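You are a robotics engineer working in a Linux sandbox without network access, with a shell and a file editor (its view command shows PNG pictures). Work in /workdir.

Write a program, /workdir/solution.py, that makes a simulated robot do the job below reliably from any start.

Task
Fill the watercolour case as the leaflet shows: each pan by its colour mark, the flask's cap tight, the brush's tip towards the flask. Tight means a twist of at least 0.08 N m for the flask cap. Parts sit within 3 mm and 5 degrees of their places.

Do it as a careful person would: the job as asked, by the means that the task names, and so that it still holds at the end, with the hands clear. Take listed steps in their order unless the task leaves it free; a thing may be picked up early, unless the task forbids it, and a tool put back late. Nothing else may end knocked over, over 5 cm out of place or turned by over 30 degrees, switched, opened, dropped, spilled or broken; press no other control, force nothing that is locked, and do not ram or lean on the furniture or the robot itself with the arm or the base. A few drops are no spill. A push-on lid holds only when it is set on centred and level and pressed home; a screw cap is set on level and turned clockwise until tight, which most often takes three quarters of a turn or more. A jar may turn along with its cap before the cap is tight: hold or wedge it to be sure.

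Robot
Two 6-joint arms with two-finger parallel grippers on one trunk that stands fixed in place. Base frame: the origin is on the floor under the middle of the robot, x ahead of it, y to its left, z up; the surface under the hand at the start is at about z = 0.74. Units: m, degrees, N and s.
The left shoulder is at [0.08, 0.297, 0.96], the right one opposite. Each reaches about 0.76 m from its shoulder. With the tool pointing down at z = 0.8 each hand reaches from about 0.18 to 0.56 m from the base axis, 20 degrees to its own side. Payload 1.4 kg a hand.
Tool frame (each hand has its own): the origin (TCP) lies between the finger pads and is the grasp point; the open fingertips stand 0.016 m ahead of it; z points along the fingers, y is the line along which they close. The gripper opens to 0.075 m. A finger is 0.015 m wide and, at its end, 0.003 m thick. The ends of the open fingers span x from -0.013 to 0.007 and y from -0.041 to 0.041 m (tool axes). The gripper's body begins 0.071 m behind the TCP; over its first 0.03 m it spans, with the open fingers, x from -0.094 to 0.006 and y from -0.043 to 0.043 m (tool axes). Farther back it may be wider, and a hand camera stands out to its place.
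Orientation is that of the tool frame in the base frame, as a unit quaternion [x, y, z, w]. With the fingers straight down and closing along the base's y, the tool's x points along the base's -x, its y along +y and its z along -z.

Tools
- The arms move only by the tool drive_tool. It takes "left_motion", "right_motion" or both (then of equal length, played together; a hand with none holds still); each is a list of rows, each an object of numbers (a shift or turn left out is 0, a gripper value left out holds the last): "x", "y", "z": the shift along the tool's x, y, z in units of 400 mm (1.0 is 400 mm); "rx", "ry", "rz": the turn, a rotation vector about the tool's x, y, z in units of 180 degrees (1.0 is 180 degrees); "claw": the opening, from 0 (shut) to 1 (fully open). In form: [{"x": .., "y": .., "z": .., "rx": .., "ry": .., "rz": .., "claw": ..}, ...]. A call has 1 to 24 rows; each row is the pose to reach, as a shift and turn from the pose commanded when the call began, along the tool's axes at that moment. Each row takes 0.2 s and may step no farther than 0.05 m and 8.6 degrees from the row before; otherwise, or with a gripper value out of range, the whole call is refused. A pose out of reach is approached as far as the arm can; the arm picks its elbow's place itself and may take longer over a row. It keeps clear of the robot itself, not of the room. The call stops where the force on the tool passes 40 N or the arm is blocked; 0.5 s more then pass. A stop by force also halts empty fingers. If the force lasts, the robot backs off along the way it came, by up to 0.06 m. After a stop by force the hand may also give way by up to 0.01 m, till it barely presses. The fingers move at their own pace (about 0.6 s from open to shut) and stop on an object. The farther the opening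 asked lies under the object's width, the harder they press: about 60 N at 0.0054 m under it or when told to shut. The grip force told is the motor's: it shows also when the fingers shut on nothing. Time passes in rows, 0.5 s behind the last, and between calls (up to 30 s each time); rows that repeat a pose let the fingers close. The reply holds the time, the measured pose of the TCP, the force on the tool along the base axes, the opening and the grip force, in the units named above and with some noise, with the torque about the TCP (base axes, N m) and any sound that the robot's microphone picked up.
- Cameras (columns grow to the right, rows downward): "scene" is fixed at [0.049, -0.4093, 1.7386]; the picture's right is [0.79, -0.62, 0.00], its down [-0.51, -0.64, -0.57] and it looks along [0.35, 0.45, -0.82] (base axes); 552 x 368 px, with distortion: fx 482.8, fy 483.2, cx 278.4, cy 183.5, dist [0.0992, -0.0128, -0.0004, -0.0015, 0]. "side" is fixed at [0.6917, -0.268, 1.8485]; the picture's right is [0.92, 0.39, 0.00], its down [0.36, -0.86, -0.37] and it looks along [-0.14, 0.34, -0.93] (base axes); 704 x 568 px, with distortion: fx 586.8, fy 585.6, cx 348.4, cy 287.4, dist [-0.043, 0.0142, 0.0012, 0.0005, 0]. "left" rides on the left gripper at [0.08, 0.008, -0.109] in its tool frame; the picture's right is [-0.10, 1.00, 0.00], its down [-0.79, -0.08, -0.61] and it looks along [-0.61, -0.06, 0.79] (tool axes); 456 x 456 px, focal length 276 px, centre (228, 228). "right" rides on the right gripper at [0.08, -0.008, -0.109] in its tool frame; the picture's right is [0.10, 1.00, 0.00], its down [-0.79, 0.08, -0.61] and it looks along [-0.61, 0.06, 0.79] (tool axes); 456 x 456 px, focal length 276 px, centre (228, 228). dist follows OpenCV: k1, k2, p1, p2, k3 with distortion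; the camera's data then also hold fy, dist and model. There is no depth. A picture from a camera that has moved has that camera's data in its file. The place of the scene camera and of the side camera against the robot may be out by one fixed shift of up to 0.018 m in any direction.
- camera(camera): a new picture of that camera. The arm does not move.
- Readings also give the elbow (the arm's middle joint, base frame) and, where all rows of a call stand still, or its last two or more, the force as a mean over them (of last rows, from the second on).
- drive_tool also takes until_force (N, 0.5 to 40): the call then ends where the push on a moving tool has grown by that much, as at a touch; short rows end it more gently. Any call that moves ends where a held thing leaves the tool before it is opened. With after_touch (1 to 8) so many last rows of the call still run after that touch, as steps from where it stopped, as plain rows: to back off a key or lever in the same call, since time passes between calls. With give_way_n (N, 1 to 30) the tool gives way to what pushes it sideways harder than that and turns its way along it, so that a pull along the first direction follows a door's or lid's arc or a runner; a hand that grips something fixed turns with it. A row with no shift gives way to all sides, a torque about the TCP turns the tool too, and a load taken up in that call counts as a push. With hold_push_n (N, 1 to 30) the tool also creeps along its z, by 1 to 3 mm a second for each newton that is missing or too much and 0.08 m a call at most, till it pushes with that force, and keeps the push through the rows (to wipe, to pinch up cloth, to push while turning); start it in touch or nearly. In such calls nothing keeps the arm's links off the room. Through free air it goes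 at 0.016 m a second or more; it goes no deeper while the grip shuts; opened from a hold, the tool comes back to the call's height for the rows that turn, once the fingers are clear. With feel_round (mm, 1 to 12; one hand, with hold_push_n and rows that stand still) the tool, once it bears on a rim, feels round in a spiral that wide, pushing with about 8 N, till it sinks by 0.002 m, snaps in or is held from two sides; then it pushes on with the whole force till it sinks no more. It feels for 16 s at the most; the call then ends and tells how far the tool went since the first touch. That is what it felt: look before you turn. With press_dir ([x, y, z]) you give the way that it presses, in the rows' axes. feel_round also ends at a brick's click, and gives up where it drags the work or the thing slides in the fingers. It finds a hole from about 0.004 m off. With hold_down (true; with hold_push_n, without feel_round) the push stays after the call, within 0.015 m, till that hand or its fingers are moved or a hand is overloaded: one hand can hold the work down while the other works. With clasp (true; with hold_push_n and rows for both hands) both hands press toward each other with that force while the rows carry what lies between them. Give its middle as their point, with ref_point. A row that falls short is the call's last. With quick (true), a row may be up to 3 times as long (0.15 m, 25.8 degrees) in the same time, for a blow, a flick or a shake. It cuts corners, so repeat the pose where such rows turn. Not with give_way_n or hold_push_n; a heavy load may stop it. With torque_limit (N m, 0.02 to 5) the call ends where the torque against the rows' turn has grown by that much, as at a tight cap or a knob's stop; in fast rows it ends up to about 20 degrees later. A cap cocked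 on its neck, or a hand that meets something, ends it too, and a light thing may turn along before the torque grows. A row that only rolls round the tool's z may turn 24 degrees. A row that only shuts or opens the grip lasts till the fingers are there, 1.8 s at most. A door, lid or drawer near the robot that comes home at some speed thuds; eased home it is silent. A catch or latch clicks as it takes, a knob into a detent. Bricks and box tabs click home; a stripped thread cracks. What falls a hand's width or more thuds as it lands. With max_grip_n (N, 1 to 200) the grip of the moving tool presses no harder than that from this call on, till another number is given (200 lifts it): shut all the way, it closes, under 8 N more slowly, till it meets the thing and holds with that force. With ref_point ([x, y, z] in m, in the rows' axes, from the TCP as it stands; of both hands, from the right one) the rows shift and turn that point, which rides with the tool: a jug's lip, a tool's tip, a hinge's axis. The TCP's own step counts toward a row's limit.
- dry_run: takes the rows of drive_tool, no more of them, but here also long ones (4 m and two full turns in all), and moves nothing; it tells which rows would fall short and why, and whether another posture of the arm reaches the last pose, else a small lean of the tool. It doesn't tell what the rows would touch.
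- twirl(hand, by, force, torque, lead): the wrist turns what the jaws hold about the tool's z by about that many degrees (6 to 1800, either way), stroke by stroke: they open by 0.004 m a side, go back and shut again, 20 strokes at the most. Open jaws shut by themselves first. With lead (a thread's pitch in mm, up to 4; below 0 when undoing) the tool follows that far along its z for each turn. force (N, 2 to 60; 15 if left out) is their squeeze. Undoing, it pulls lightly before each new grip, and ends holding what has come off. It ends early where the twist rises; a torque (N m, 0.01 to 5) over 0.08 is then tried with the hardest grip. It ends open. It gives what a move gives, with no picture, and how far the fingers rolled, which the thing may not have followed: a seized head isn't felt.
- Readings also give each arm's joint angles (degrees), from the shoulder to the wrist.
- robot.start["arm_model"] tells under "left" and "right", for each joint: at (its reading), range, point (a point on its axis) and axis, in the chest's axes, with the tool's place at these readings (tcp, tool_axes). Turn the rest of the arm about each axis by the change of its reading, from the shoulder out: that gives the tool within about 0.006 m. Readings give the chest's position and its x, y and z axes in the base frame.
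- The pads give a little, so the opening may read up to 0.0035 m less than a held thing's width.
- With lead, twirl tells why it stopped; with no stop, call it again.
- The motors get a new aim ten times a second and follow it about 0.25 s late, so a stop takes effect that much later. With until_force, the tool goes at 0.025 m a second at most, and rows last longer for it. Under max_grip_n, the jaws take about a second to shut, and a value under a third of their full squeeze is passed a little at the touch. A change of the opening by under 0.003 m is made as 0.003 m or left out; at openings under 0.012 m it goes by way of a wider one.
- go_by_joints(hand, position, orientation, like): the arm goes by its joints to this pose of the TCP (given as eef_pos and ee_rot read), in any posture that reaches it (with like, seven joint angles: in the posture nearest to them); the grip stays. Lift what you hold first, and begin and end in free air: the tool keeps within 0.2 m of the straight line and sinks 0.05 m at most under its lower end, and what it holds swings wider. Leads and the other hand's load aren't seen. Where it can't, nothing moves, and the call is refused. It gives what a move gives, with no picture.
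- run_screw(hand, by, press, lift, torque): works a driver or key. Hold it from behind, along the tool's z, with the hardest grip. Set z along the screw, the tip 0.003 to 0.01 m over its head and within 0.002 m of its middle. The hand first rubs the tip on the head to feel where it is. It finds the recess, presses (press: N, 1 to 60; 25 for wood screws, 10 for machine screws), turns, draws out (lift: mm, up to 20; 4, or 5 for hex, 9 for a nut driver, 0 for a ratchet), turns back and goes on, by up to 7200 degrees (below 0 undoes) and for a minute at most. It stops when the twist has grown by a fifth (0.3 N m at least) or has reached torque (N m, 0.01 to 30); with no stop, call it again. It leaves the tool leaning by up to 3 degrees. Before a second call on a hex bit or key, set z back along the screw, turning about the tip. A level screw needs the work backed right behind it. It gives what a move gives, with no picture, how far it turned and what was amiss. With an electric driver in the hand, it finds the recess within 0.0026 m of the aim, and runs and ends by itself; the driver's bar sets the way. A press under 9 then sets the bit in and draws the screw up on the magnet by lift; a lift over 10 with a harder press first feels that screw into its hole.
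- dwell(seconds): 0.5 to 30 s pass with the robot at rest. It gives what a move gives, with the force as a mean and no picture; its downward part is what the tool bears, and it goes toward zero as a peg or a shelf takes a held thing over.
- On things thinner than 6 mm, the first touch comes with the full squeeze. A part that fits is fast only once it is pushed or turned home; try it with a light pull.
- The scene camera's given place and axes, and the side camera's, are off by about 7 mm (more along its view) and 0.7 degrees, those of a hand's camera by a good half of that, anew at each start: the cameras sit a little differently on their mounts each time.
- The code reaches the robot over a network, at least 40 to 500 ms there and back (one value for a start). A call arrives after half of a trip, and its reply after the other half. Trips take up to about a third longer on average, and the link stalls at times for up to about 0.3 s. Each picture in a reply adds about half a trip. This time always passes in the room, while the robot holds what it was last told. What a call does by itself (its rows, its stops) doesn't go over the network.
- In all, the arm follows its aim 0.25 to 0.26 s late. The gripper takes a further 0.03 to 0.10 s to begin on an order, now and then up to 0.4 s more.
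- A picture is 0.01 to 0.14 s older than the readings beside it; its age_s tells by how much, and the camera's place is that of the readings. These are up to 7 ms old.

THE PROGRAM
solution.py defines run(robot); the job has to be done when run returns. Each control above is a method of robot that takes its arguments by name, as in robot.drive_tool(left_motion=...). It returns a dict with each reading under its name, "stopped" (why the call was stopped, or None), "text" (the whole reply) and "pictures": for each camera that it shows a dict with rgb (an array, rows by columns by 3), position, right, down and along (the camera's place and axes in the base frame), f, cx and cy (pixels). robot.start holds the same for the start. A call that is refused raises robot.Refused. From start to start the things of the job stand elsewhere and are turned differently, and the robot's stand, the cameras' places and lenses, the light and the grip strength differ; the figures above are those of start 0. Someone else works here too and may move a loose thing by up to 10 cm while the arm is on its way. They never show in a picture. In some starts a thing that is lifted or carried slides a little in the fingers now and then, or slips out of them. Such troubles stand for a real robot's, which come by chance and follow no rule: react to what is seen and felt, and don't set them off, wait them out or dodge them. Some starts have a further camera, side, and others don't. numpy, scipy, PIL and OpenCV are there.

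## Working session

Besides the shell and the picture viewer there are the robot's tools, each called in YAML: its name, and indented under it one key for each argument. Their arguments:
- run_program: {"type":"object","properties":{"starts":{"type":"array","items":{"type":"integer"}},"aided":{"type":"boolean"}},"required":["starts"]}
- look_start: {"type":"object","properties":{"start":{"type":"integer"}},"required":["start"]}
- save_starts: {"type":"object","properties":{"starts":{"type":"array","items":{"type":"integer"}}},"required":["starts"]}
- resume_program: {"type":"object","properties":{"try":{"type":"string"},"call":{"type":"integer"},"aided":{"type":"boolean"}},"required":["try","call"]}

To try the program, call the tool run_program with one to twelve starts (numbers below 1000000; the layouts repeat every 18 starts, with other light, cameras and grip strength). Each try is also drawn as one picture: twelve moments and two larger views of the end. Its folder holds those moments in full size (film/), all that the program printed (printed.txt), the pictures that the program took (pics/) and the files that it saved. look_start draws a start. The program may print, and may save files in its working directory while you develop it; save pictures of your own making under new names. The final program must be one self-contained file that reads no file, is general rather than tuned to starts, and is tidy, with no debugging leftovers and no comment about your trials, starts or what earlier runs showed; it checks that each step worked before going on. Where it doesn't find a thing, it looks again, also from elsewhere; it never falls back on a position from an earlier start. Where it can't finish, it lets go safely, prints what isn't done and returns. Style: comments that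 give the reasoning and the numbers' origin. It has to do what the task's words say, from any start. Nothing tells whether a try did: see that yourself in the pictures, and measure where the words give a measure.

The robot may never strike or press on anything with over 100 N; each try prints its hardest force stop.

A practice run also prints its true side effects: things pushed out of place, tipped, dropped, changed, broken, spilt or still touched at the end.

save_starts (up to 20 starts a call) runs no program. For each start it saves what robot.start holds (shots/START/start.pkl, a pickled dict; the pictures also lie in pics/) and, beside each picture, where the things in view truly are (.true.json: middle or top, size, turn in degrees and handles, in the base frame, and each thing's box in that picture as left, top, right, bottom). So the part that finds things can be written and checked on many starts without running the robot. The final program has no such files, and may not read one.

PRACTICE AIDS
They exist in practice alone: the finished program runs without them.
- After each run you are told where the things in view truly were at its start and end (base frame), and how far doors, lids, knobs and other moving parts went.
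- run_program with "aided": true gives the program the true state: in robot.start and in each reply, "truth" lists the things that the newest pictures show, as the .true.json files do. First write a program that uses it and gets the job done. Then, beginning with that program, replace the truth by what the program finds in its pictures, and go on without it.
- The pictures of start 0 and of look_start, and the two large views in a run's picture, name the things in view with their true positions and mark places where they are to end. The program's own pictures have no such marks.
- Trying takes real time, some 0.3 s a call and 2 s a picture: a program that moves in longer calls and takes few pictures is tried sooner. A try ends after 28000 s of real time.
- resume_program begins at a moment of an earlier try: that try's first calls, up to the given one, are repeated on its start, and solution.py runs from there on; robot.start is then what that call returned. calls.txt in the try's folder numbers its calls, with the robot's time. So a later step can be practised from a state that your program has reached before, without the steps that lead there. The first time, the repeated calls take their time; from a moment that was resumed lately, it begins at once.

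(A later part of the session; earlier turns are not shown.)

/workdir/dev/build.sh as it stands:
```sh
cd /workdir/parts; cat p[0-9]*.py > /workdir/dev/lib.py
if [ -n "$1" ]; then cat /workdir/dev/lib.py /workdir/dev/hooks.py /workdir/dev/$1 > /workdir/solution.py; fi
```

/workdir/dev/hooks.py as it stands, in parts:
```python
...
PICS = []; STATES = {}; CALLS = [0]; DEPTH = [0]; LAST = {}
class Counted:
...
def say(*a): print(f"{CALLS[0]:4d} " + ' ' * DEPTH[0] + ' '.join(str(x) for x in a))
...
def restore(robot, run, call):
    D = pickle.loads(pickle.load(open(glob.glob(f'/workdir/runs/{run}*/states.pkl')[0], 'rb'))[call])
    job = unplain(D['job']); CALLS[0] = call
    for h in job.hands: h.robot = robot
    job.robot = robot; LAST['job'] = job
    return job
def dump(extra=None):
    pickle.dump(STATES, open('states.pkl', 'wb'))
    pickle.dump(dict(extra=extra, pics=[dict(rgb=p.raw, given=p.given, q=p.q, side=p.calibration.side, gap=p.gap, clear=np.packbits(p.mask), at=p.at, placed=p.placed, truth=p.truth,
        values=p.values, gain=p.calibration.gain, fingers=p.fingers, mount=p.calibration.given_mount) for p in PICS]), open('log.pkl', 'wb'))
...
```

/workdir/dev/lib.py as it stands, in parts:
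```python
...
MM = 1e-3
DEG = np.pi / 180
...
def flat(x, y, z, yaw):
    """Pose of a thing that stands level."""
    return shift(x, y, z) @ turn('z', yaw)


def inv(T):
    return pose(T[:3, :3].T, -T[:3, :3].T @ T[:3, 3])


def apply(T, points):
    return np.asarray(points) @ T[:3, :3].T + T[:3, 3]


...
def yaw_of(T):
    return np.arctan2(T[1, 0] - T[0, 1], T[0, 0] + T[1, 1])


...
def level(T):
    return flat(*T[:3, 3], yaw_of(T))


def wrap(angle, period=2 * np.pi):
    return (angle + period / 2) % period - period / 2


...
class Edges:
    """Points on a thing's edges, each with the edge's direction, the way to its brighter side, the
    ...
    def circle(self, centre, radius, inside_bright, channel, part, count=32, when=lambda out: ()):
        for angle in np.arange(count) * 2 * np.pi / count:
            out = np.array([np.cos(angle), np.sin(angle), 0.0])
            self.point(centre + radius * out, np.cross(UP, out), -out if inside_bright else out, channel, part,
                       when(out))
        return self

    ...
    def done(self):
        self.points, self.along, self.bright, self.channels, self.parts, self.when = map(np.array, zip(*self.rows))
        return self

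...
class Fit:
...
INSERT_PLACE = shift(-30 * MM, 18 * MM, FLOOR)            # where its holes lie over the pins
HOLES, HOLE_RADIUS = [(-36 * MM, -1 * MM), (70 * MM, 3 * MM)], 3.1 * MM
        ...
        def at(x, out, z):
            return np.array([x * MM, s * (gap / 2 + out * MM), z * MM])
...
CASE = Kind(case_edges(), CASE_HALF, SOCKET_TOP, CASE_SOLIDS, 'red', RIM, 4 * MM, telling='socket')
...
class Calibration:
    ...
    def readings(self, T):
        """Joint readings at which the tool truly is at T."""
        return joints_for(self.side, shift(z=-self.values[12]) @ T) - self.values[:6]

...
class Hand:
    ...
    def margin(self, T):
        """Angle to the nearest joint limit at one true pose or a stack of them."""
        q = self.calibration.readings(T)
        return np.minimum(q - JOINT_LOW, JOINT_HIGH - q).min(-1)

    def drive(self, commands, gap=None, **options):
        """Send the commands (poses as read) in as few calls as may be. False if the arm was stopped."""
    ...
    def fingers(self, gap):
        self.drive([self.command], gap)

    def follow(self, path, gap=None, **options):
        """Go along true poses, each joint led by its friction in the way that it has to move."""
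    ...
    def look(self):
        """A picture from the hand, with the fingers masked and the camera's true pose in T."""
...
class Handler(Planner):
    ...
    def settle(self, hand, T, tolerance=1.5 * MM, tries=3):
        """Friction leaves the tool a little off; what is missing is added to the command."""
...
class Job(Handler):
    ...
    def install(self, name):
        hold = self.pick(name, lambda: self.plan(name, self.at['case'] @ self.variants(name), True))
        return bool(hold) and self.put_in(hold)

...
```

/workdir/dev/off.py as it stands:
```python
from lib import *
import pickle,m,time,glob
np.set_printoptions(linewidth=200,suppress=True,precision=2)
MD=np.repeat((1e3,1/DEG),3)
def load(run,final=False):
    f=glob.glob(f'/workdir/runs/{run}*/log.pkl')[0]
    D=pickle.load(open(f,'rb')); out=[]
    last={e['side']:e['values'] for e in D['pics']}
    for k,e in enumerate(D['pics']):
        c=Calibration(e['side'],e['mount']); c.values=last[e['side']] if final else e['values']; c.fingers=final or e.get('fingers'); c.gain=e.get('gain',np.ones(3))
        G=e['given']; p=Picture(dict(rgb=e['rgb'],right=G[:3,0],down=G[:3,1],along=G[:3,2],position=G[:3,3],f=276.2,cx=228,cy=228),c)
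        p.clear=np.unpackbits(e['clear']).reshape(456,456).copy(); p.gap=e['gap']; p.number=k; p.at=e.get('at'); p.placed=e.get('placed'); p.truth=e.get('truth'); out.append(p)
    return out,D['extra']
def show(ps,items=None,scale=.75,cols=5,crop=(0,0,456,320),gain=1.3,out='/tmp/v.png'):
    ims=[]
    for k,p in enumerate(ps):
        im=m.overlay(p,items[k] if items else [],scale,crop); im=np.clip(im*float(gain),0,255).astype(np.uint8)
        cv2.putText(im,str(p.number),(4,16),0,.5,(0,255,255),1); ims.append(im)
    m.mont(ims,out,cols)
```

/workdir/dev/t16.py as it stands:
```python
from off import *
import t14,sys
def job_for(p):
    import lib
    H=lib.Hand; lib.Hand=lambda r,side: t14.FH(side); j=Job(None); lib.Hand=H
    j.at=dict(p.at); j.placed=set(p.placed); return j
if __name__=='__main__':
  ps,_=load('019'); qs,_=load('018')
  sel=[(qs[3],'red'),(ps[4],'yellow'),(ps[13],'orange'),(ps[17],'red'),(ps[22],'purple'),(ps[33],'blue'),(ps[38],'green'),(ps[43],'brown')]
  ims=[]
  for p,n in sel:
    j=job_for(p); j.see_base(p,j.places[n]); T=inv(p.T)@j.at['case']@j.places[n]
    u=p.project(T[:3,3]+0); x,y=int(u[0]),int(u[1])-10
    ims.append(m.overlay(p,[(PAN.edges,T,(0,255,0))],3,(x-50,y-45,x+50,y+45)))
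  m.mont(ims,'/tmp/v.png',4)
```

View /tmp/v.png

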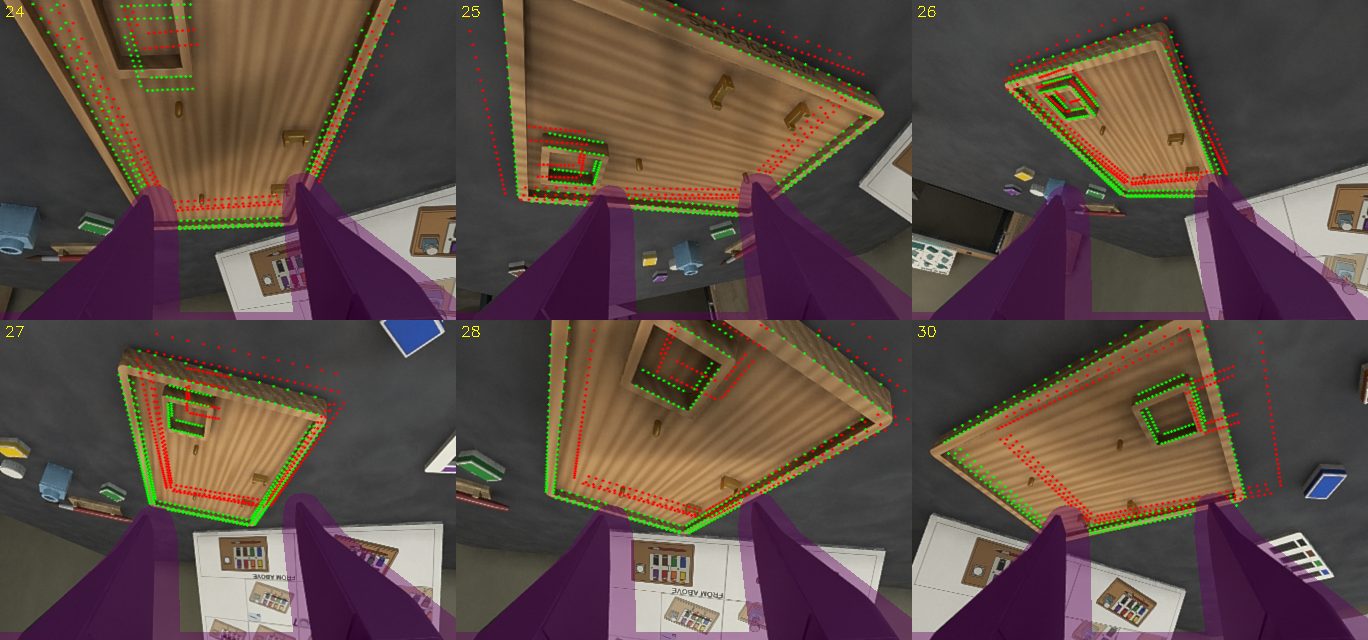

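```bash
cd /workdir; cut -c1-175 runs/022_start103/printed.txt | grep -v settle | head -120; wc -l runs/022_start103/printed.txt
```

```text
  75 left True 0 off [0. 0. 0. 0. 0. 0.] mount [ 2.4  5.1 -1.2  0.1  0.2 -0.2] 0.0 rms [0. 0. 0. 0. 0. 0.]
  75 right True 7 off [-0.  -0.3 -0.3 -3.4 -1.4  0.6] mount [ 2.9 -1.5 -2.7 -0.   0.3  0.3] 0.5 rms [1.9 1.3 1.7 0.1 0.3 0.1]
  75  calibrate 7 = None None
  75 CHECKPOINT calibrate (7,) t=108.1 cpu=6
  75  survey = None {'case': '(611.7,-104.3,0.0,177.4)', 'insert': '(646.2,148.7,5.2,-85.6)', 'flask': '(616.2,-286.9,-2.6,-34.0)', 'cap': '(456.2,-265.2,0.0,3.7)', 'brush': '
  75 CHECKPOINT survey () t=108.1 cpu=21
  75 > bring_case
  75   case_route = [way37(360.0,-80.0,0.0,117.4),[blue]] 
  75  > set_aside blue []
  75   > pick blue 
  77     see p33 blue 20.0m 209.4m = False (366.4,-31.0,0.5,44.8)true(349,-28,0,-135,t0)
  77     see p33 blue 130.0m 3141.6m = True (344.1,-41.1,1.3,45.1)true(349,-28,0,-135,t0)
  79     see p34 blue 20.0m 209.4m = True (342.6,-40.2,1.3,45.2)true(349,-28,0,-135,t0)
  81     close_on <blue left w21 lean0 c1.7 gap20.2> = True 
  83     see_held <blue left w21 lean0 c1.7 gap20.2> p35 = fit40/0.95 [-0.1 -1.6  0.4  2.2 -0.3 -0.5]
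  83   < pick = <blue left w21 lean0 c1.7 gap20.2> 
  85    carry <blue left w21 lean0 c1.7 gap20.0> (450.0,80.0,20.0,150.0) = True 
  88  < set_aside = True 
  91   view_case right = True (609.8,-102.7,0.0,177.5)true(590,-98,0,178,t0)
  93   see_base p37 (51.9,81.5,-709.3,0.0) = True (611.7,-104.9,1.2,177.3)true(590,-98,0,178,t0)
  98   close_on <case right w7 lean10 c-6.7 gap6.7> = True 
 104   view_case right = True (361.7,-81.3,0.0,121.7)true(345,-77,0,122,t0)
 104   case_route = [None,[]] 
 104 < bring_case = True 
 104 CHECKPOINT bring_case () t=178.9 cpu=25
 126 left True 4 off [ 1.2  0.1  0.3  2.2  1.6 -0. ] mount [ 2.4  4.8 -1.   0.2 -0.1 -0.2] -1.4 rms [0.6 0.4 0.4 0.1 0.1 0.1]
 126 right True 10 off [ 0.  -0.2 -0.1 -3.8 -1.4  0.8] mount [ 2.7 -1.5 -2.7  0.1  0.3  0.4] 2.1 rms [1.5 1.2 1.5 0.1 0.3 0.1]
 126  calibrate 4 = None None
 126 CHECKPOINT calibrate (4,) t=213.4 cpu=26
 126 > achieve insert
 126  > set_aside insert
 126   > pick insert 
 128     see p49 insert 20.0m 209.4m = False (646.2,148.7,5.2,-85.6)true(608,107,0,-87,t0)
 128     see p49 insert 130.0m 3141.6m = True (605.9,126.6,-1.9,-85.7)true(608,107,0,-87,t0)
 130     see p50 insert 20.0m 209.4m = True (597.7,110.4,-1.8,-85.3)true(602,96,0,-87,t0)
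 132     close_on <insert left w8 lean25 c2.6 gap7.2> = True 
 134     see_held <insert left w8 lean25 c2.6 gap7.2> p51 = fit405/0.99 [-0.3  0.9  0.7  0.2 -0.1 -0.1]
 134   < pick = <insert left w8 lean25 c2.6 gap7.2> 
 135    carry <insert left w8 lean25 c2.6 gap7.2> (410.0,200.0,20.0,-60.0) = True 
 138  < set_aside = True 
 138  > install insert
 138   > pick insert 
 140     see p52 insert 20.0m 209.4m = True (406.2,200.5,-3.4,-60.2)true(416,188,0,-61,t0)
 142     close_on <insert left w8 lean0 c0.3 gap7.2> = True 
 144     see_held <insert left w8 lean0 c0.3 gap7.2> p53 = fit379/1.00 [-0.3 -0.3 -0.6  0.4 -0.2 -0.5]
 144   < pick = <insert left w8 lean0 c0.3 gap7.2> 
 144   > put_in <insert left w8 lean0 c0.3 gap7.2>
 146     carry <insert left w8 lean0 c0.3 gap6.8> (344.1,-104.6,42.0,123.6) = True 
 147     see_held <insert left w8 lean0 c0.3 gap6.8> p54 = None [-0.  0. -0.  0.  0.  0.]
 147     see_base p54 (-30.0,18.0,-727.6,0.0) = True (341.3,-71.8,-0.3,123.2)true(345,-77,0,122,t0)
 147     aim <insert left w8 lean0 c0.3 gap6.8> (-30.0,18.0,-727.6,0.0) 29.6m = True 
 152     lower <insert left w8 lean0 c0.3 gap6.8> (342.7,-106.7,12.1,123.2) = False [ 0.4 -2.  19.5 -1.2  0.2  0.1]
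 154     see_held <insert left w8 lean0 c0.3 gap6.8> p55 = fit388/1.00 [ 0.  -0.1 11.  -1.1 -0.6  0.4]
 154     see_base p55 (-30.0,18.0,-727.6,0.0) = True (343.4,-70.8,0.2,123.5)true(345,-77,0,122,t0)
 156     see_held <insert left w8 lean0 c0.3 gap6.8> p56 = fit389/1.00 [-0.  0. -0.  0.  0.  0.]
 156     see_base p56 (-30.0,18.0,-727.6,0.0) = True (343.2,-70.6,-0.0,123.5)true(345,-77,0,122,t0)
 156     aim <insert left w8 lean0 c0.3 gap6.8> (-30.0,18.0,-727.6,0.0) 29.6m = True 
 161     lower <insert left w8 lean0 c0.3 gap6.8> (344.8,-105.6,12.4,123.5) = False [-2.2  0.7 10.1 -0.2  0.6 -0.1]
 163     see_held <insert left w8 lean0 c0.3 gap6.8> p57 = fit375/0.96 [-0.2 -0.  -0.1  0.1  0.4 -0.1]
 163     see_base p57 (-30.0,18.0,-727.6,0.0) = True (344.0,-70.7,0.9,123.5)true(345,-77,0,122,t0)
 165     see_held <insert left w8 lean0 c0.3 gap6.8> p58 = fit374/0.96 [-0.  -0.   0.  -0.   0.1  0. ]
 165     see_base p58 (-30.0,18.0,-727.6,0.0) = True (344.3,-70.8,0.6,123.5)true(345,-77,0,122,t0)
 165     aim <insert left w8 lean0 c0.3 gap6.8> (-30.0,18.0,-727.6,0.0) 29.6m = True 
 170     lower <insert left w8 lean0 c0.3 gap6.8> (345.9,-105.7,13.0,123.5) = False [-0.3  0.7  9.1 -0.3 -0.  -0. ]
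 171    > put_back <insert left w8 lean0 c0.3 gap6.8>
 174      carry <insert left w8 lean0 c0.3 gap6.8> (410.0,200.0,20.0,-60.0) = True 
 177    < put_back = None 
 177   < put_in = False 
 177  < install = False 
 177  > install insert
 177   > pick insert 
 179     see p59 insert 20.0m 209.4m = True (408.3,200.4,-3.4,-60.5)true(418,189,0,-62,t0)
 184     close_on <insert left w8 lean0 c0.3 gap7.2> = True 
 186     see_held <insert left w8 lean0 c0.3 gap7.2> p60 = fit382/1.00 [-0.3  0.  -0.5  0.4 -0.1  0. ]
 186   < pick = <insert left w8 lean0 c0.3 gap7.2> 
 186   > put_in <insert left w8 lean0 c0.3 gap7.2>
 189     carry <insert left w8 lean0 c0.3 gap7.2> (345.9,-105.7,42.6,123.5) = True 
 190     see_held <insert left w8 lean0 c0.3 gap7.2> p61 = fit372/0.97 [-0.1 -0.   0.1 -0.   0.1 -0.2]
 190     see_base p61 (-30.0,18.0,-727.6,0.0) = True (342.0,-71.9,-0.2,123.3)true(345,-77,0,122,t0)
 190     aim <insert left w8 lean0 c0.3 gap7.2> (-30.0,18.0,-727.6,0.0) 29.6m = True 
 194     lower <insert left w8 lean0 c0.3 gap7.2> (343.4,-106.9,12.2,123.3) = False [-1.  -1.5  9.7 -0.8 -0.   0.2]
 196     see_held <insert left w8 lean0 c0.3 gap7.2> p62 = fit368/0.96 [ 0.   0.  -0.1 -0.  -0.1 -0.1]
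 196     see_base p62 (-30.0,18.0,-727.6,0.0) = True (344.0,-71.2,0.7,123.5)true(345,-77,0,122,t0)
 196     aim <insert left w8 lean0 c0.3 gap7.2> (-30.0,18.0,-727.6,0.0) 29.6m = True 
 198     lower <insert left w8 lean0 c0.3 gap7.2> (345.5,-106.1,13.1,123.5) = False [ 0.3  0.5  9.1  0.  -0.1  0.1]
 200     see_held <insert left w8 lean0 c0.3 gap7.2> p63 = fit369/0.97 [ 0.  -0.  -0.   0.  -0.1 -0. ]
 200     see_base p63 (-30.0,18.0,-727.6,0.0) = True (343.9,-71.0,0.6,123.5)true(345,-77,0,122,t0)
 200     aim <insert left w8 lean0 c0.3 gap7.2> (-30.0,18.0,-727.6,0.0) 29.6m = True 
 205     lower <insert left w8 lean0 c0.3 gap7.2> (345.5,-106.0,13.0,123.5) = False [-1.5  0.5  8.8 -0.   0.2  0.2]
 206    > put_back <insert left w8 lean0 c0.3 gap7.2>
 209      carry <insert left w8 lean0 c0.3 gap7.2> (410.0,200.0,20.0,-60.0) = True 
 212    < put_back = None 
 212   < put_in = False 
 212  < install = False 
 212  > install insert
 212   > pick insert 
 214     see p64 insert 20.0m 209.4m = True (407.0,201.4,-3.5,-60.2)true(416,189,0,-61,t0)
 216     close_on <insert left w8 lean0 c0.3 gap7.2> = True 
 218     see_held <insert left w8 lean0 c0.3 gap7.2> p65 = fit379/1.00 [-0.2 -0.3 -0.3  0.4 -0.4 -0.2]
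 218   < pick = <insert left w8 lean0 c0.3 gap7.2> 
 218   > put_in <insert left w8 lean0 c0.3 gap7.2>
 221     carry <insert left w8 lean0 c0.3 gap7.2> (345.5,-106.0,42.6,123.5) = True 
 222     see_held <insert left w8 lean0 c0.3 gap7.2> p66 = fit372/0.98 [-0.1 -0.   0.1 -0.   0.2 -0.1]
 222     see_base p66 (-30.0,18.0,-727.6,0.0) = True (341.8,-72.1,-0.2,123.2)true(345,-77,0,122,t0)
 222     aim <insert left w8 lean0 c0.3 gap7.2> (-30.0,18.0,-727.6,0.0) 29.6m = True 
 227     lower <insert left w8 lean0 c0.3 gap7.2> (343.2,-107.1,12.2,123.2) = False [-1.9 -0.8  9.9 -0.4  0.5  0.1]
 229     see_held <insert left w8 lean0 c0.3 gap7.2> p67 = fit371/0.98 [-0.1  0.  -0.1 -0.   0.3 -0.1]
 229     see_base p67 (-30.0,18.0,-727.6,0.0) = True (343.0,-71.9,0.9,123.4)true(345,-77,0,122,t0)
 231     see_held <insert left w8 lean0 c0.3 gap7.2> p68 = fit371/0.98 [-0. -0.  0. -0.  0.  0.]
 231     see_base p68 (-30.0,18.0,-727.6,0.0) = True (343.6,-71.0,0.3,123.5)true(345,-77,0,122,t0)
 231     aim <insert left w8 lean0 c0.3 gap7.2> (-30.0,18.0,-727.6,0.0) 29.6m = True 
 236     lower <insert left w8 lean0 c0.3 gap7.2> (345.1,-105.9,12.7,123.5) = False [-1.6  0.3  9.1 -0.1  0.5  0. ]
 238     see_held <insert left w8 lean0 c0.3 gap7.2> p69 = fit369/0.97 [-0.1 -0.  -0.  -0.   0.3 -0. ]
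 238     see_base p69 (-30.0,18.0,-727.6,0.0) = True (343.6,-70.8,0.8,123.5)true(345,-77,0,122,t0)
 238     aim <insert left w8 lean0 c0.3 gap7.2> (-30.0,18.0,-727.6,0.0) 29.6m = True 
 243     lower <insert left w8 lean0 c0.3 gap7.2> (345.2,-105.7,13.2,123.5) = False [-0.7  0.4  8.7 -0.2  0.1  0. ]
 244    > put_back <insert left w8 lean0 c0.3 gap7.2>
 247      carry <insert left w8 lean0 c0.3 gap7.2> (410.0,200.0,20.0,-60.0) = True 
 250    < put_back = None 
 250   < put_in = False 
728 runs/022_start103/printed.txt
```

View /workdir/runs/022_start103/film.png

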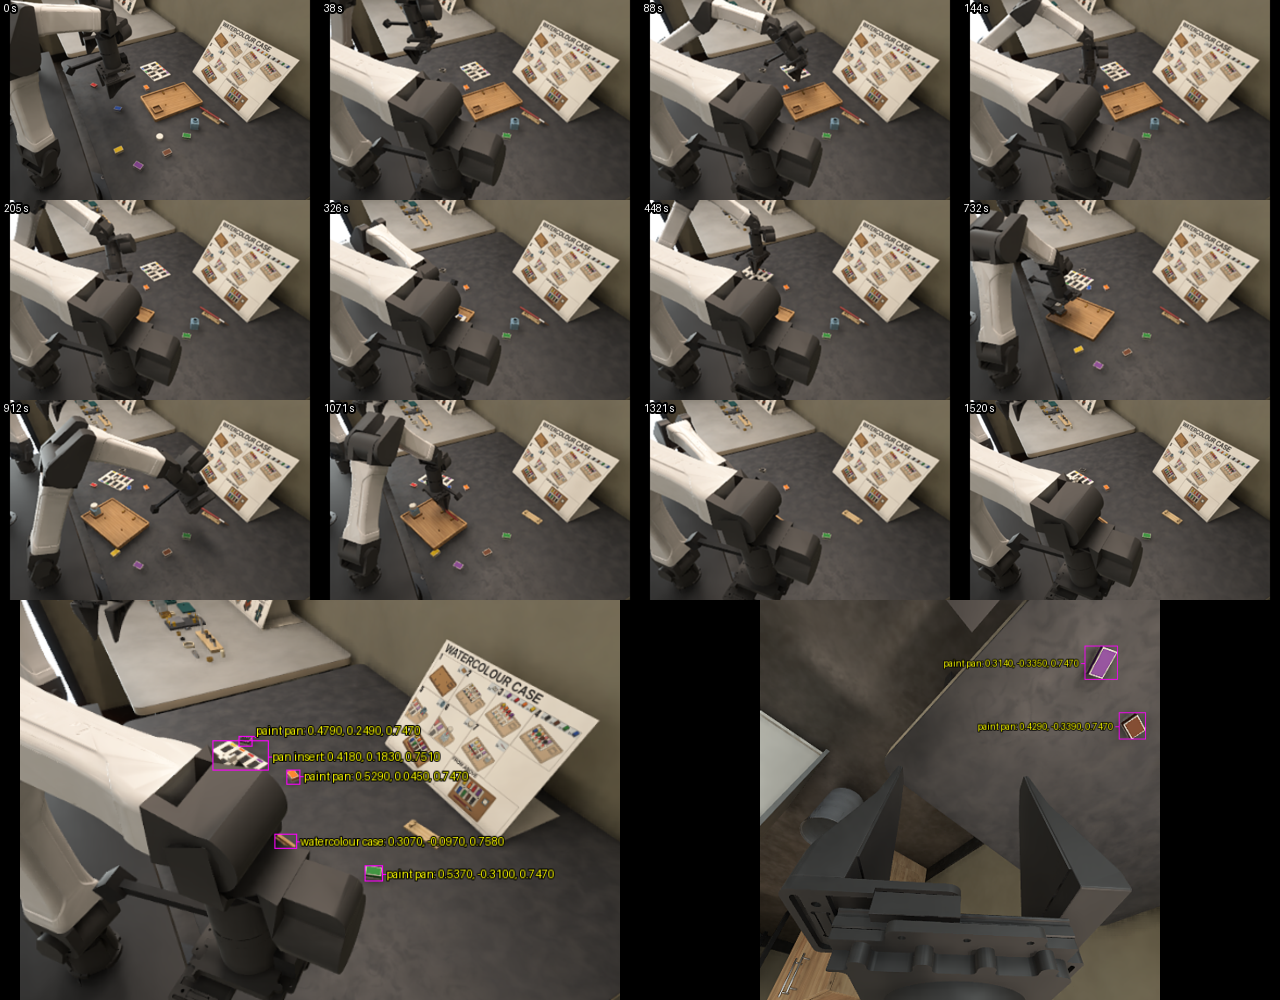

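```bash
cd /workdir/dev; cat > /tmp/a.py <<'E'
import sys; sys.path.insert(0,'/workdir/dev')
from t16 import *
ps,_=load('022_start103')
sel=[ps[k] for k in (54,56,58,63)]
pins=Edges()
for h in HOLES:
    pins.circle(apply(INSERT_PLACE,(*h,11.6*MM)),2.6*MM,True,'red','p',12)
pins.done()
items=[]
for p in sel:
    n=ps[p.number+1]
    items.append([(CASE.edges,inv(p.T)@n.at['case'],(0,255,0)),(pins,inv(p.T)@n.at['case'],(0,0,255))])
show(sel,items,scale=1.5,cols=2,gain=1)
E
python /tmp/a.py; cut -c1-175 /workdir/runs/022_start103/printed.txt | grep -E "lower|tip_|STOPPED|twirl|screw|achieve|sits" | cut -c1-150 | tail -75
```

```text
 243     lower <insert left w8 lean0 c0.3 gap7.2> (345.2,-105.7,13.2,123.5) = False [-0.7  0.4  8.7 -0.2  0.1  0. ]
 267     lower <insert left w8 lean0 c0.3 gap7.2> (342.7,-106.8,12.2,123.2) = False [-1.4 -1.1  9.9 -0.4  0.4  0.2]
 276     lower <insert left w8 lean0 c0.3 gap7.2> (345.8,-106.4,13.1,123.6) = False [-0.1  0.   8.7 -0.4 -0.2  0. ]
 284     lower <insert left w8 lean0 c0.3 gap7.2> (343.6,-107.1,13.3,123.2) = False [ 0.3 -0.6  8.6 -0.2  0.2  0.1]
 309     lower <insert left w8 lean0 c0.3 gap7.2> (343.6,-107.2,12.6,123.2) = False [-2.3 -0.2  9.8 -0.6  0.4  0.1]
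 318     lower <insert left w8 lean0 c0.3 gap7.2> (345.7,-105.7,13.1,123.5) = False [-0.8  0.2  9.  -0.1  0.  -0.1]
 324     lower <insert left w8 lean0 c0.3 gap7.2> (344.9,-105.9,13.1,123.5) = False [-0.7 -0.1  8.8 -0.7  0.  -0. ]
 331 < achieve = False 
 331 CHECKPOINT achieve ('insert',) t=511.1 cpu=32
 331 > achieve flask
 354     tip_in <flask right w32 lean25 c1.5 gap31.3> (292.2,-19.2,12.4,31.5) = False [ 1.4 -0.9 11.6 -0.8 -0.3  0.3]
 362     tip_in <flask right w32 lean25 c1.5 gap31.3> (291.8,-18.9,12.2,31.6) = False [ 0.8 -1.2 12.5 -0.9 -0.3  0.4]
 371     tip_in <flask right w32 lean25 c1.5 gap31.3> (291.5,-18.8,12.1,31.5) = True [ 0.1  0.6  2.7 -0.1  0.  -0.1]
 374     sits p91 flask = False fit57/0.76 [ 0.3  0.8  0.8 -0.5 -0.3  0.4] true(272,-18,12,-148,t0)
 376     sits p92 flask = True fit63/0.85 [ 0.2 -0.2  0.4 -0.4 -0.1 -0.4] true(272,-18,12,-148,t0)
 376 < achieve = True 
 376 CHECKPOINT achieve ('flask',) t=574.3 cpu=33
 376 > achieve cap
   tip_on [ -2.1   3.8   4.7 -10.1  -5.7   0. ]
   tip_on [-0.4  1.3  4.8 -9.8 -5.1 -0.1]
   tip_on [-0.9  1.9  5.3  0.4  0.6  0.3]
   tip_on [-0.9  1.7  4.9  0.2  0.5  0.3]
 395     tip_on <cap right w29 lean0 c0.0 gap27.7> (290.4,-20.4,56.4,91.9) = False [-0.9  1.7  4.9  0.2  0.5  0.3]
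   tip_on [ -2.2   3.7   4.7 -10.2  -6.    0.2]
   tip_on [-1.7  1.8  5.  -9.7 -5.2 -0. ]
   tip_on [-1.7  2.3  5.2  0.3  0.7  0.2]
   tip_on [-1.8  2.1  4.9  0.3  0.6  0.2]
 404     tip_on <cap right w29 lean0 c0.0 gap27.7> (291.6,-20.9,56.6,91.6) = False [-1.8  2.1  4.9  0.3  0.6  0.2]
   tip_on [ -2.4   3.6   5.3 -10.3  -5.8   0. ]
   tip_on [-1.2  1.3  5.3 -9.9 -5.2 -0.1]
   tip_on [-1.8  2.   5.7  0.6  0.7 -0.2]
   tip_on [-1.6  1.9  5.2  0.1  0.5 -0.2]
 414     tip_on <cap right w29 lean0 c0.0 gap27.5> (291.1,-21.1,56.4,91.7) = False [-1.6  1.9  5.2  0.1  0.5 -0.2]
   tip_on [ -1.4   3.4   3.4 -10.1  -5.8  -0. ]
   tip_on [ -0.3   0.6   4.2 -10.   -5.6  -0. ]
   tip_on [-1.2  1.7  4.5 -0.   0.4 -0.2]
   tip_on [-1.2  1.4  4.2  0.1  0.4  0.1]
 440     tip_on <cap right w29 lean0 c0.0 gap27.2> (290.2,-20.3,56.6,91.9) = True [-1.2  1.4  4.2  0.1  0.4  0.1]
 443     screw <cap right w29 lean0 c0.0 gap75.1> = False 
 447     sits p102 cap = False None [0. 0. 0. 0. 0. 0.] true(261,-26,80,15,t6)
 450     sits p103 cap = False None [0. 0. 0. 0. 0. 0.] true(255,-23,59,16,t3)
 452     sits p104 cap = False None [0. 0. 0. 0. 0. 0.] true(255,-23,59,16,t3)
 462 < achieve = False 
 462 CHECKPOINT achieve ('cap',) t=892.8 cpu=34
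 462 > achieve brush
 584     lower <brush right w10 lean0 c1.8 gap8.8> (382.7,-99.7,29.8,105.9) = True [-0.7 -0.9 -3.  -0.1  0.1 -0. ]
 587     sits p149 brush = True fit71/0.99 [-1.2  0.3 -1.1 -0.   0.3 -0.3] true(365,-98,20,106,t36)
 587 < achieve = True 
 587 CHECKPOINT achieve ('brush',) t=1079.9 cpu=44
 589   sits p150 flask = False fit13/0.30 [-0.1  0.6 -0.2  0.1  0.   0.5] true(251,-19,13,-163,t3)
 589   sits p150 brush = True fit72/1.00 [-1.8 -0.4  0.6 -0.  -0.4  1.3] true(365,-98,20,106,t36)
 591   sits p151 flask = False fit18/0.32 [ 0.7  0.5  0.2 -0.2  0.4  0.3] true(251,-19,13,-163,t3)
 593   sits p152 flask = False fit16/0.28 [ 1.4  0.4 -0.1 -0.1  0.7 -0.7] true(251,-19,13,-163,t3)
 595   sits p153 flask = False fit11/0.24 [ 1.   0.2  0.   0.1  0.2 -0.6] true(251,-19,13,-163,t3)
 595 > achieve insert
 613     lower <insert left w8 lean10 c0.6 gap7.2> (294.7,-128.6,18.1,107.5) = False [-1.3 -1.8 12.7 -0.8  0.5  0.1]
 622     lower <insert left w8 lean10 c0.6 gap7.2> (296.8,-127.9,18.2,107.6) = False [-2.3 -1.1 12.1 -0.6  0.7 -0.1]
 631     lower <insert left w8 lean10 c0.6 gap7.2> (297.8,-127.8,18.1,108.0) = False [-2.3 -1.  12.4 -0.6  0.7  0. ]
 730 < achieve = False 
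 730 CHECKPOINT achieve ('insert',) t=1338.6 cpu=49
 730 > achieve flask
 744 < achieve = False 
 744 CHECKPOINT achieve ('flask',) t=1358.3 cpu=50
 748   sits p189 brush = True fit66/1.00 [-1.3 -0.6  0.5 -0.  -0.4  1.8] true(366,-98,20,107,t36)
 748 > achieve insert
 765     lower <insert left w8 lean10 c0.5 gap7.2> (296.9,-129.5,17.7,108.2) = False [-2.  -2.  12.6 -0.8  0.4 -0.1]
 774     lower <insert left w8 lean10 c0.5 gap7.2> (298.3,-128.4,18.2,108.4) = False [-2.3 -1.1 12.1 -0.6  0.7  0. ]
 783     lower <insert left w8 lean10 c0.5 gap7.2> (300.0,-128.7,17.6,108.8) = False [-2.1 -0.8 12.9 -0.5  0.7 -0. ]
 815    STOPPED drive_tool stopped in row 8 (left hand): the held thing left the tool; the commanded pose is now the measured one
 824 < achieve = False 
 824 CHECKPOINT achieve ('insert',) t=1485.6 cpu=52
 824 > achieve flask
 837 < achieve = False 
 837 CHECKPOINT achieve ('flask',) t=1503.7 cpu=54
 841   sits p214 brush = True fit64/1.00 [-0.7 -0.5  0.4 -0.  -0.5  1.7] true(367,-97,20,107,t36)
```

View /tmp/v.png

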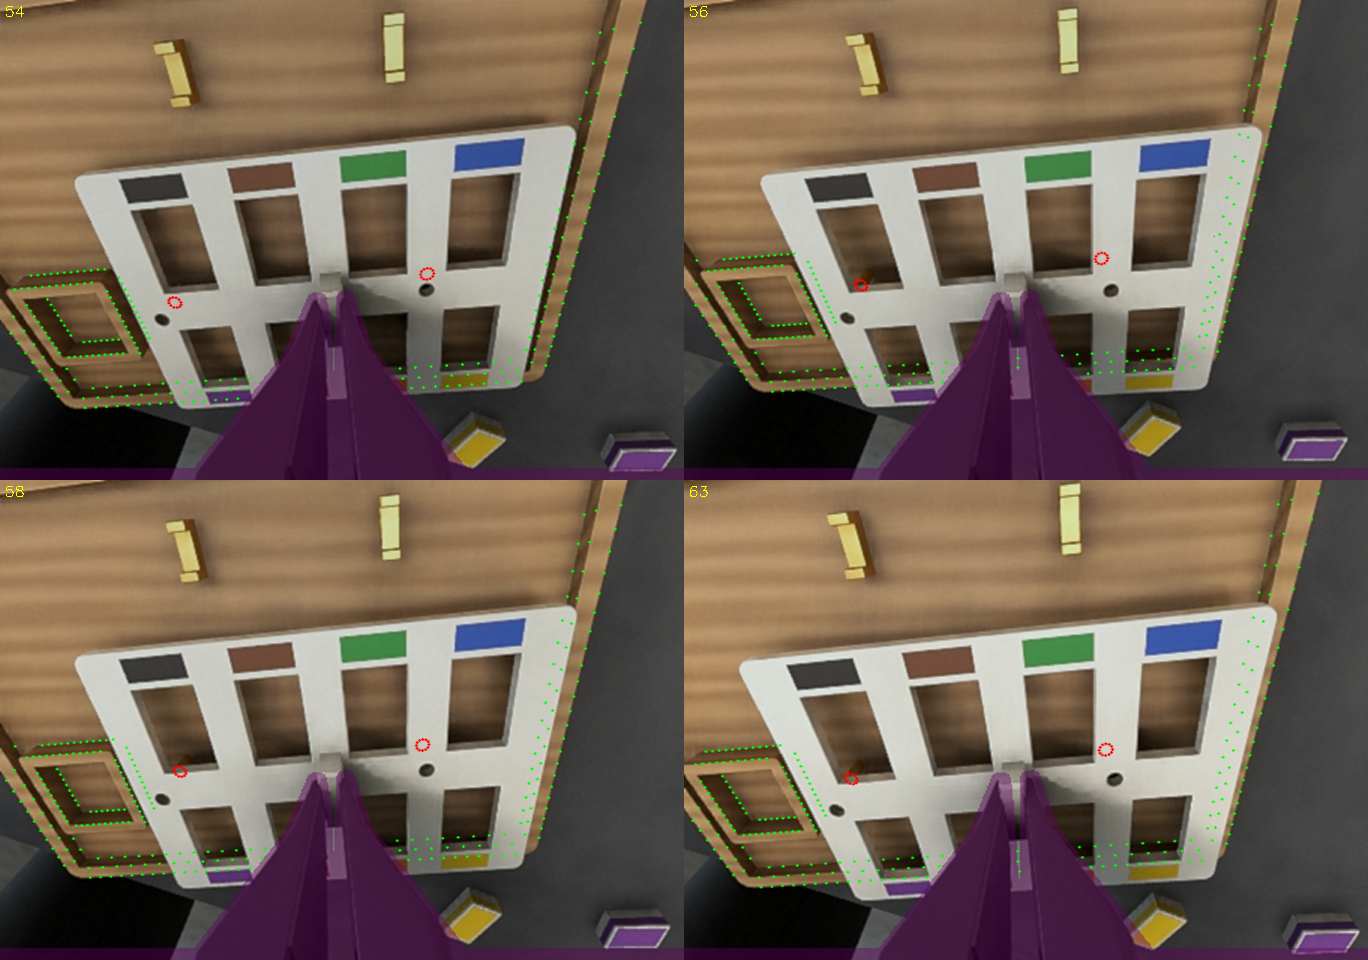

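```bash
cd /workdir; grep -nE "twirl|strokes|roll" runs/022_start10[23]/printed.txt | cut -c1-700 | head; sed -n 438,450p runs/022_start103/calls.txt | cut -c1-200; grep -h "lower <insert" runs/01[6-9]*/printed.txt runs/02[01]*/printed.txt runs/022_start102/printed.txt | cut -c1-150; python - <<'E'
import pickle
d=pickle.load(open('/workdir/shots/0/start.pkl','rb'))
import json
print(json.dumps(d['arm_model']['right'])[:1500])
E
```

```text
runs/022_start102/printed.txt:425: 556    STOPPED twirl the arm has no room for the strokes
runs/022_start102/printed.txt:426: 556    ['t: 892.7', 'fingers rolled: 3.0', 'strokes: 3', 'stopped: the arm has no room for the strokes'] {'stopped': 'the arm has no room for the strokes', 't': 892.7, 'fingers rolled': 3.0, 'strokes': 3}
runs/022_start102/printed.txt:427: 557    ['t: 970.7', 'fingers rolled: 3.0', 'strokes: 3'] {'stopped': None, 't': 970.7, 'fingers rolled': 3.0, 'strokes': 3}
runs/022_start102/printed.txt:428: 558    ['t: 1037.7', 'fingers rolled: 3.0', 'strokes: 3'] {'stopped': None, 't': 1037.7, 'fingers rolled': 3.0, 'strokes': 3}
runs/022_start103/printed.txt:309: 441    ['t: 731.5', 'fingers rolled: 172.0', 'strokes: 4'] {'stopped': None, 't': 731.5, 'fingers rolled': 172.0, 'strokes': 4}
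runs/022_start103/printed.txt:310: 442    ['t: 802.7', 'fingers rolled: 3.0', 'strokes: 3'] {'stopped': None, 't': 802.7, 'fingers rolled': 3.0, 'strokes': 3}
runs/022_start103/printed.txt:311: 443    ['t: 865.1', 'fingers rolled: 3.0', 'strokes: 3'] {'stopped': None, 't': 865.1, 'fingers rolled': 3.0, 'strokes': 3}
438 665.7 s drive_tool
439 667.9 s drive_tool
440 669.1 s drive_tool
441 731.5 s twirl
442 802.7 s twirl
443 865.1 s twirl
444 866.1 s drive_tool
445 867.9 s drive_tool
446 868.7 s go_by_joints
447 868.9 s camera
448 873.6 s drive_tool
449 874.4 s drive_tool
450 874.5 s camera
 153    lower <insert left w8 lean5 c0.1 gap7.3> (398.9,58.5,12.0,-49.9) = True [-0.   0.2 -2.  -0.2  0.2  0.2]
 149     lower <insert left w24 lean20 c1.9 gap23.2> (383.2,2.9,13.5,-61.9) = True [ 0.2 -1.2 -1.6 -0.2  0.2 -0.1]
{"at": [-21.39, 6.36, 0.0, 103.69, 69.99, 90.68, -21.26], "range": [[-148.0, 173.0], [-88.0, 118.0], [0.0, 0.0], [2.0, 175.0], [-88.0, 88.0], [2.0, 178.0], [-118.0, 118.0]], "point": [[0.06, -0.3, -0.0409], [0.0786, -0.3073, 0.0], [0.0786, -0.3073, 0.0], [0.1058, -0.3179, 0.2624], [0.3393, -0.4094, 0.2348], [0.376, -0.4238, 0.1607], [0.3391, -0.4098, 0.1255]], "axis": [[0.0, 0.0, 1.0], [0.3648, 0.9311, 0.0], [0.0, 0.0, 0.0], [0.3648, 0.9311, 0.0], [0.3648, 0.9311, 0.0], [-0.9311, 0.3648, 0.0007], [-0.005, -0.0108, -0.9999]], "slides": [false, false, false, false, false, false, false], "tcp": [0.2944, -0.4111, -0.0053], "tool_axes": [[-1.0, 0.0024, 0.0049], [0.0023, 0.9999, -0.0108], [-0.005, -0.0108, -0.9999]]}
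```

```bash
cd /workdir; cat > dev/x8.py <<'E'
def tr(name):
    t = PICS[-1].truth; t = t['things'] if isinstance(t, dict) else t
    return [ (x['name'], x['centre'], x['foot_top_z'], x['yaw'], x['tilt']) for x in t if x['name'].endswith(name)]
def screw(self, hold):
    hand = hold.hand
    cap = level(hold.pose); c = cap[:3, 3].copy()
    grasp = hold.grasp
    def tool(yaw, z): return flat(c[0], c[1], z, yaw) @ grasp
    yaws = yaw_of(cap) + np.arange(-200, 201, 5) * DEG
    q = hand.calibration.readings(np.array([tool(y, c[2]) for y in yaws]))
    m = hand.margin(np.array([tool(y, c[2]) for y in yaws]))
    say('margins', (m / DEG).round(), 'roll', (q[:, 5] / DEG).round())
    ok = m > 8 * DEG
    a = b = 40
    while a > 0 and ok[a - 1]: a -= 1
    while b < 80 and ok[b + 1]: b += 1
    mid = (a + b) // 2; a, b = max(a, mid - 12), min(b, mid + 12)
    hi, lo = yaws[b], yaws[a]
    say('range', hi / DEG, lo / DEG, 'now', yaw_of(cap) / DEG)
    z = c[2]; now = yaw_of(cap); total = 0
    for stroke in range(6):
        if now < hi - 20 * DEG or stroke:
            hand.fingers(hold.width + 12 * MM)
            hand.follow([tool(y, z + 1 * MM) for y in np.linspace(now, hi, 16)]); now = hi
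            self.settle(hand, tool(now, z), 1 * MM)
            hand.look(); say('open', tr('cap'), tr('flask'), tr('case'))
            hand.drive([hand.command], 0, max_grip_n=15)
        while now > lo + 1e-3:
            nxt = max(lo, now - 30 * DEG)
            hand.follow([tool(y, z - 3 * MM) for y in np.linspace(now, nxt, 7)[1:]], torque_limit=0.2)
            P = hand.pose @ inv(grasp); total += wrap(now - yaw_of(P)); now = yaw_of(P) if hand.reply['stopped'] else nxt
            say(f'turned {total/DEG:.0f} lag {wrap(yaw_of(P)-nxt)/DEG:.1f}', (P[:3, 3] - c) * 1e3, 'M', hand.reply[hand.side + '_moment'], 'F', hand.reply[hand.side + '_ft_force'], hand.gap, hand.reply[hand.side + '_finger_force'], hand.reply.get('sounds') or [l for l in hand.reply['text'].split('\n') if 'sound' in l or 'heard' in l])
            if hand.reply['stopped']:
                hand.look(); say('stop', tr('cap'), tr('flask'), tr('case'))
                hand.fingers(hold.width + 12 * MM); hand.look(); say('stop', tr('cap'), tr('flask'), tr('case'))
                return True
        z = min(z, P[2, 3] + 1 * MM)
    return True
Job.screw = screw
def run(robot):
    try:
        job = restore(Counted(robot), '022_start102', 538)
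        job.install('cap')
    finally: dump()
E
sh dev/build.sh x8.py
```

```text
(no output)
```

resume_program:
  try: "022_start102"
  call: 538
  aided: true

```text
start 102: the program ran to its end; ended at 999 s after 95 calls; force stops 0; side effects: none; picture: runs/023_start102/film.png
truly, at the start (base frame, m): watercolour case middle [0.528, 0.024, 0.752], turned 6.0 degrees; pan insert middle [0.592, 0.222, 0.751], turned 0.0 degrees; paint pan middle [0.541, -0.201, 0.747], turned -59.0 degrees; paint pan middle [0.484, 0.366, 0.747], turned -102.0 degrees; paint pan middle [0.33, 0.382, 0.747], turned -53.0 degrees; paint pan middle [0.441, -0.316, 0.747], turned 160.0 degrees; paint pan middle [0.432, 0.153, 0.747], turned 125.0 degrees; paint pan middle [0.362, -0.142, 0.747], turned -146.0 degrees; paint pan middle [0.412, -0.207, 0.747], turned 110.0 degrees; paint pan middle [0.363, 0.297, 0.747], turned 29.0 degrees; water flask middle [0.493, -0.115, 0.764], turned -83.0 degrees; wash brush middle [0.615, -0.193, 0.757], turned -63.0 degrees; flask cap middle [0.562, -0.307, 0.747], turned -80.0 degrees
truly, at the end (base frame, m): watercolour case middle [0.384, -0.033, 0.752], turned -62.0 degrees; pan insert middle [0.386, 0.002, 0.763], turned -62.0 degrees; paint pan middle [0.383, 0.061, 0.759], turned -62.0 degrees; paint pan middle [0.4, 0.029, 0.759], turned -62.0 degrees; paint pan middle [0.417, -0.002, 0.759], turned -62.0 degrees; paint pan middle [0.434, -0.034, 0.759], turned 118.0 degrees; paint pan middle [0.339, 0.038, 0.759], turned 118.0 degrees; paint pan middle [0.356, 0.006, 0.759], turned 118.0 degrees; paint pan middle [0.372, -0.025, 0.759], turned 118.0 degrees; paint pan middle [0.388, -0.057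, 0.759], turned 118.0 degrees; water flask middle [0.452, -0.097, 0.776], turned 26.0 degrees; wash brush middle [0.615, -0.193, 0.757], turned -63.0 degrees; flask cap middle [0.452, -0.097, 0.797], turned 132.0 degrees; brush rest middle [0.612, -0.185, 0.748], turned -63.0 degrees; leaflet middle [0.859, 0.02, 0.873], turned -84.0 degrees
, [0.452, -0.097, 0.776], [0.752, 0.8], 26.0, 0)] [('watercolour case', [0.384, -0.033, 0.752], [0.74, 0.764], -62.0, 0)]
 599   turned 388 lag 0.2 [-0.4 -1.8 -1.8] M [0.0, -0.01, 0.04] F [-4.1, -2.3, 1.0] 0.0278 11.4 []
 600   turned 418 lag 0.2 [ 0.4 -1.4 -2. ] M [0.02, 0.04, 0.03] F [3.6, 2.1, 1.4] 0.0278 11.5 []
 601   turned 448 lag -0.0 [ 1.  -1.5 -1.9] M [-0.01, -0.01, 0.06] F [6.8, 3.8, -0.1] 0.0278 11.1 []
 602   turned 478 lag 0.2 [ 0.7 -1.6 -2.5] M [0.03, -0.01, 0.03] F [3.6, 0.7, 1.0] 0.0278 11.2 []
 608    settle right (450.2,-92.8,73.4,95.5) 1.0m = 1.6m [0.7 0.3 1.5]
 609   open [('flask cap', [0.452, -0.097, 0.799], [0.792, 0.806], 11.0, 0)] [('water flask', [0.452, -0.097, 0.776], [0.752, 0.8], 27.0, 0)] [('watercolour case', [0.384, -0.033, 0.752], [0.74, 0.764], -62.0, 0)]
 611   turned 508 lag 0.2 [ 0.6 -1.2 -0.4] M [0.05, -0.01, 0.08] F [-5.6, -3.2, 2.2] 0.0278 10.7 []
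 612   turned 537 lag 0.3 [ 1.5 -1.2 -0.3] M [-0.02, 0.04, 0.07] F [0.7, 0.1, 2.0] 0.0278 10.7 []
 613   turned 567 lag 0.2 [ 2.  -1.9 -0.6] M [-0.06, 0.04, 0.02] F [5.2, 1.5, 1.7] 0.0278 10.6 []
 614   turned 597 lag 0.1 [ 1.7 -2.3 -1.1] M [-0.03, 0.05, 0.01] F [2.5, -0.3, 1.3] 0.0278 11.0 []
 620    settle right (450.2,-92.8,73.4,95.5) 1.0m = 1.2m [0.3 0.4 1.1]
 621   open [('flask cap', [0.452, -0.097, 0.798], [0.791, 0.805], -109.0, 0)] [('water flask', [0.452, -0.097, 0.776], [0.752, 0.8], 26.0, 0)] [('watercolour case', [0.384, -0.033, 0.752], [0.74, 0.764], -62.0, 0)]
 623   turned 627 lag -0.1 [ 1.  -0.8 -0.8] M [0.05, 0.05, 0.08] F [3.9, 3.3, 3.1] 0.0278 11.3 []
 624   turned 657 lag 0.1 [ 1.3 -1.4 -0.7] M [-0.08, 0.03, 0.06] F [4.0, 2.4, 1.8] 0.0278 11.6 []
 625   turned 687 lag -0.2 [ 1.2 -1.5 -1.4] M [0.03, 0.0, 0.09] F [0.1, 0.4, 0.5] 0.0278 11.4 []
 626   turned 716 lag 1.1 [ 1.9 -2.3 -1.7] M [-0.08, 0.01, 0.19] F [2.8, 1.1, 2.0] 0.0278 10.8 []
 629    see_base p9 (88.0,30.0,-683.6,0.0) = True (381.3,-31.6,0.1,-62.0)true(384,-33,0,-62,t0)
 629    sits p9 cap = False fit13/0.31 [-1.1 -0.2 -0.3  0.  -0.1 -0. ] true(452,-97,50,132,t0)
 631    see_base p10 (88.0,30.0,-683.6,0.0) = True (380.7,-31.3,0.1,-61.7)true(384,-33,0,-62,t0)
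 631    sits p10 cap = False fit33/0.87 [ 0.2 -2.4 -0.6  0.3 -0.3  0. ] true(452,-97,50,132,t0)
 633    see_base p11 (88.0,30.0,-683.6,0.0) = True (382.1,-30.4,0.1,-61.8)true(384,-33,0,-62,t0)
 633    sits p11 cap = False fit35/0.80 [ 1.5 -1.9 -1.1  0.2  0.   0. ] true(452,-97,50,132,t0)
 633  < put_in = False 
 633 < install = False
```

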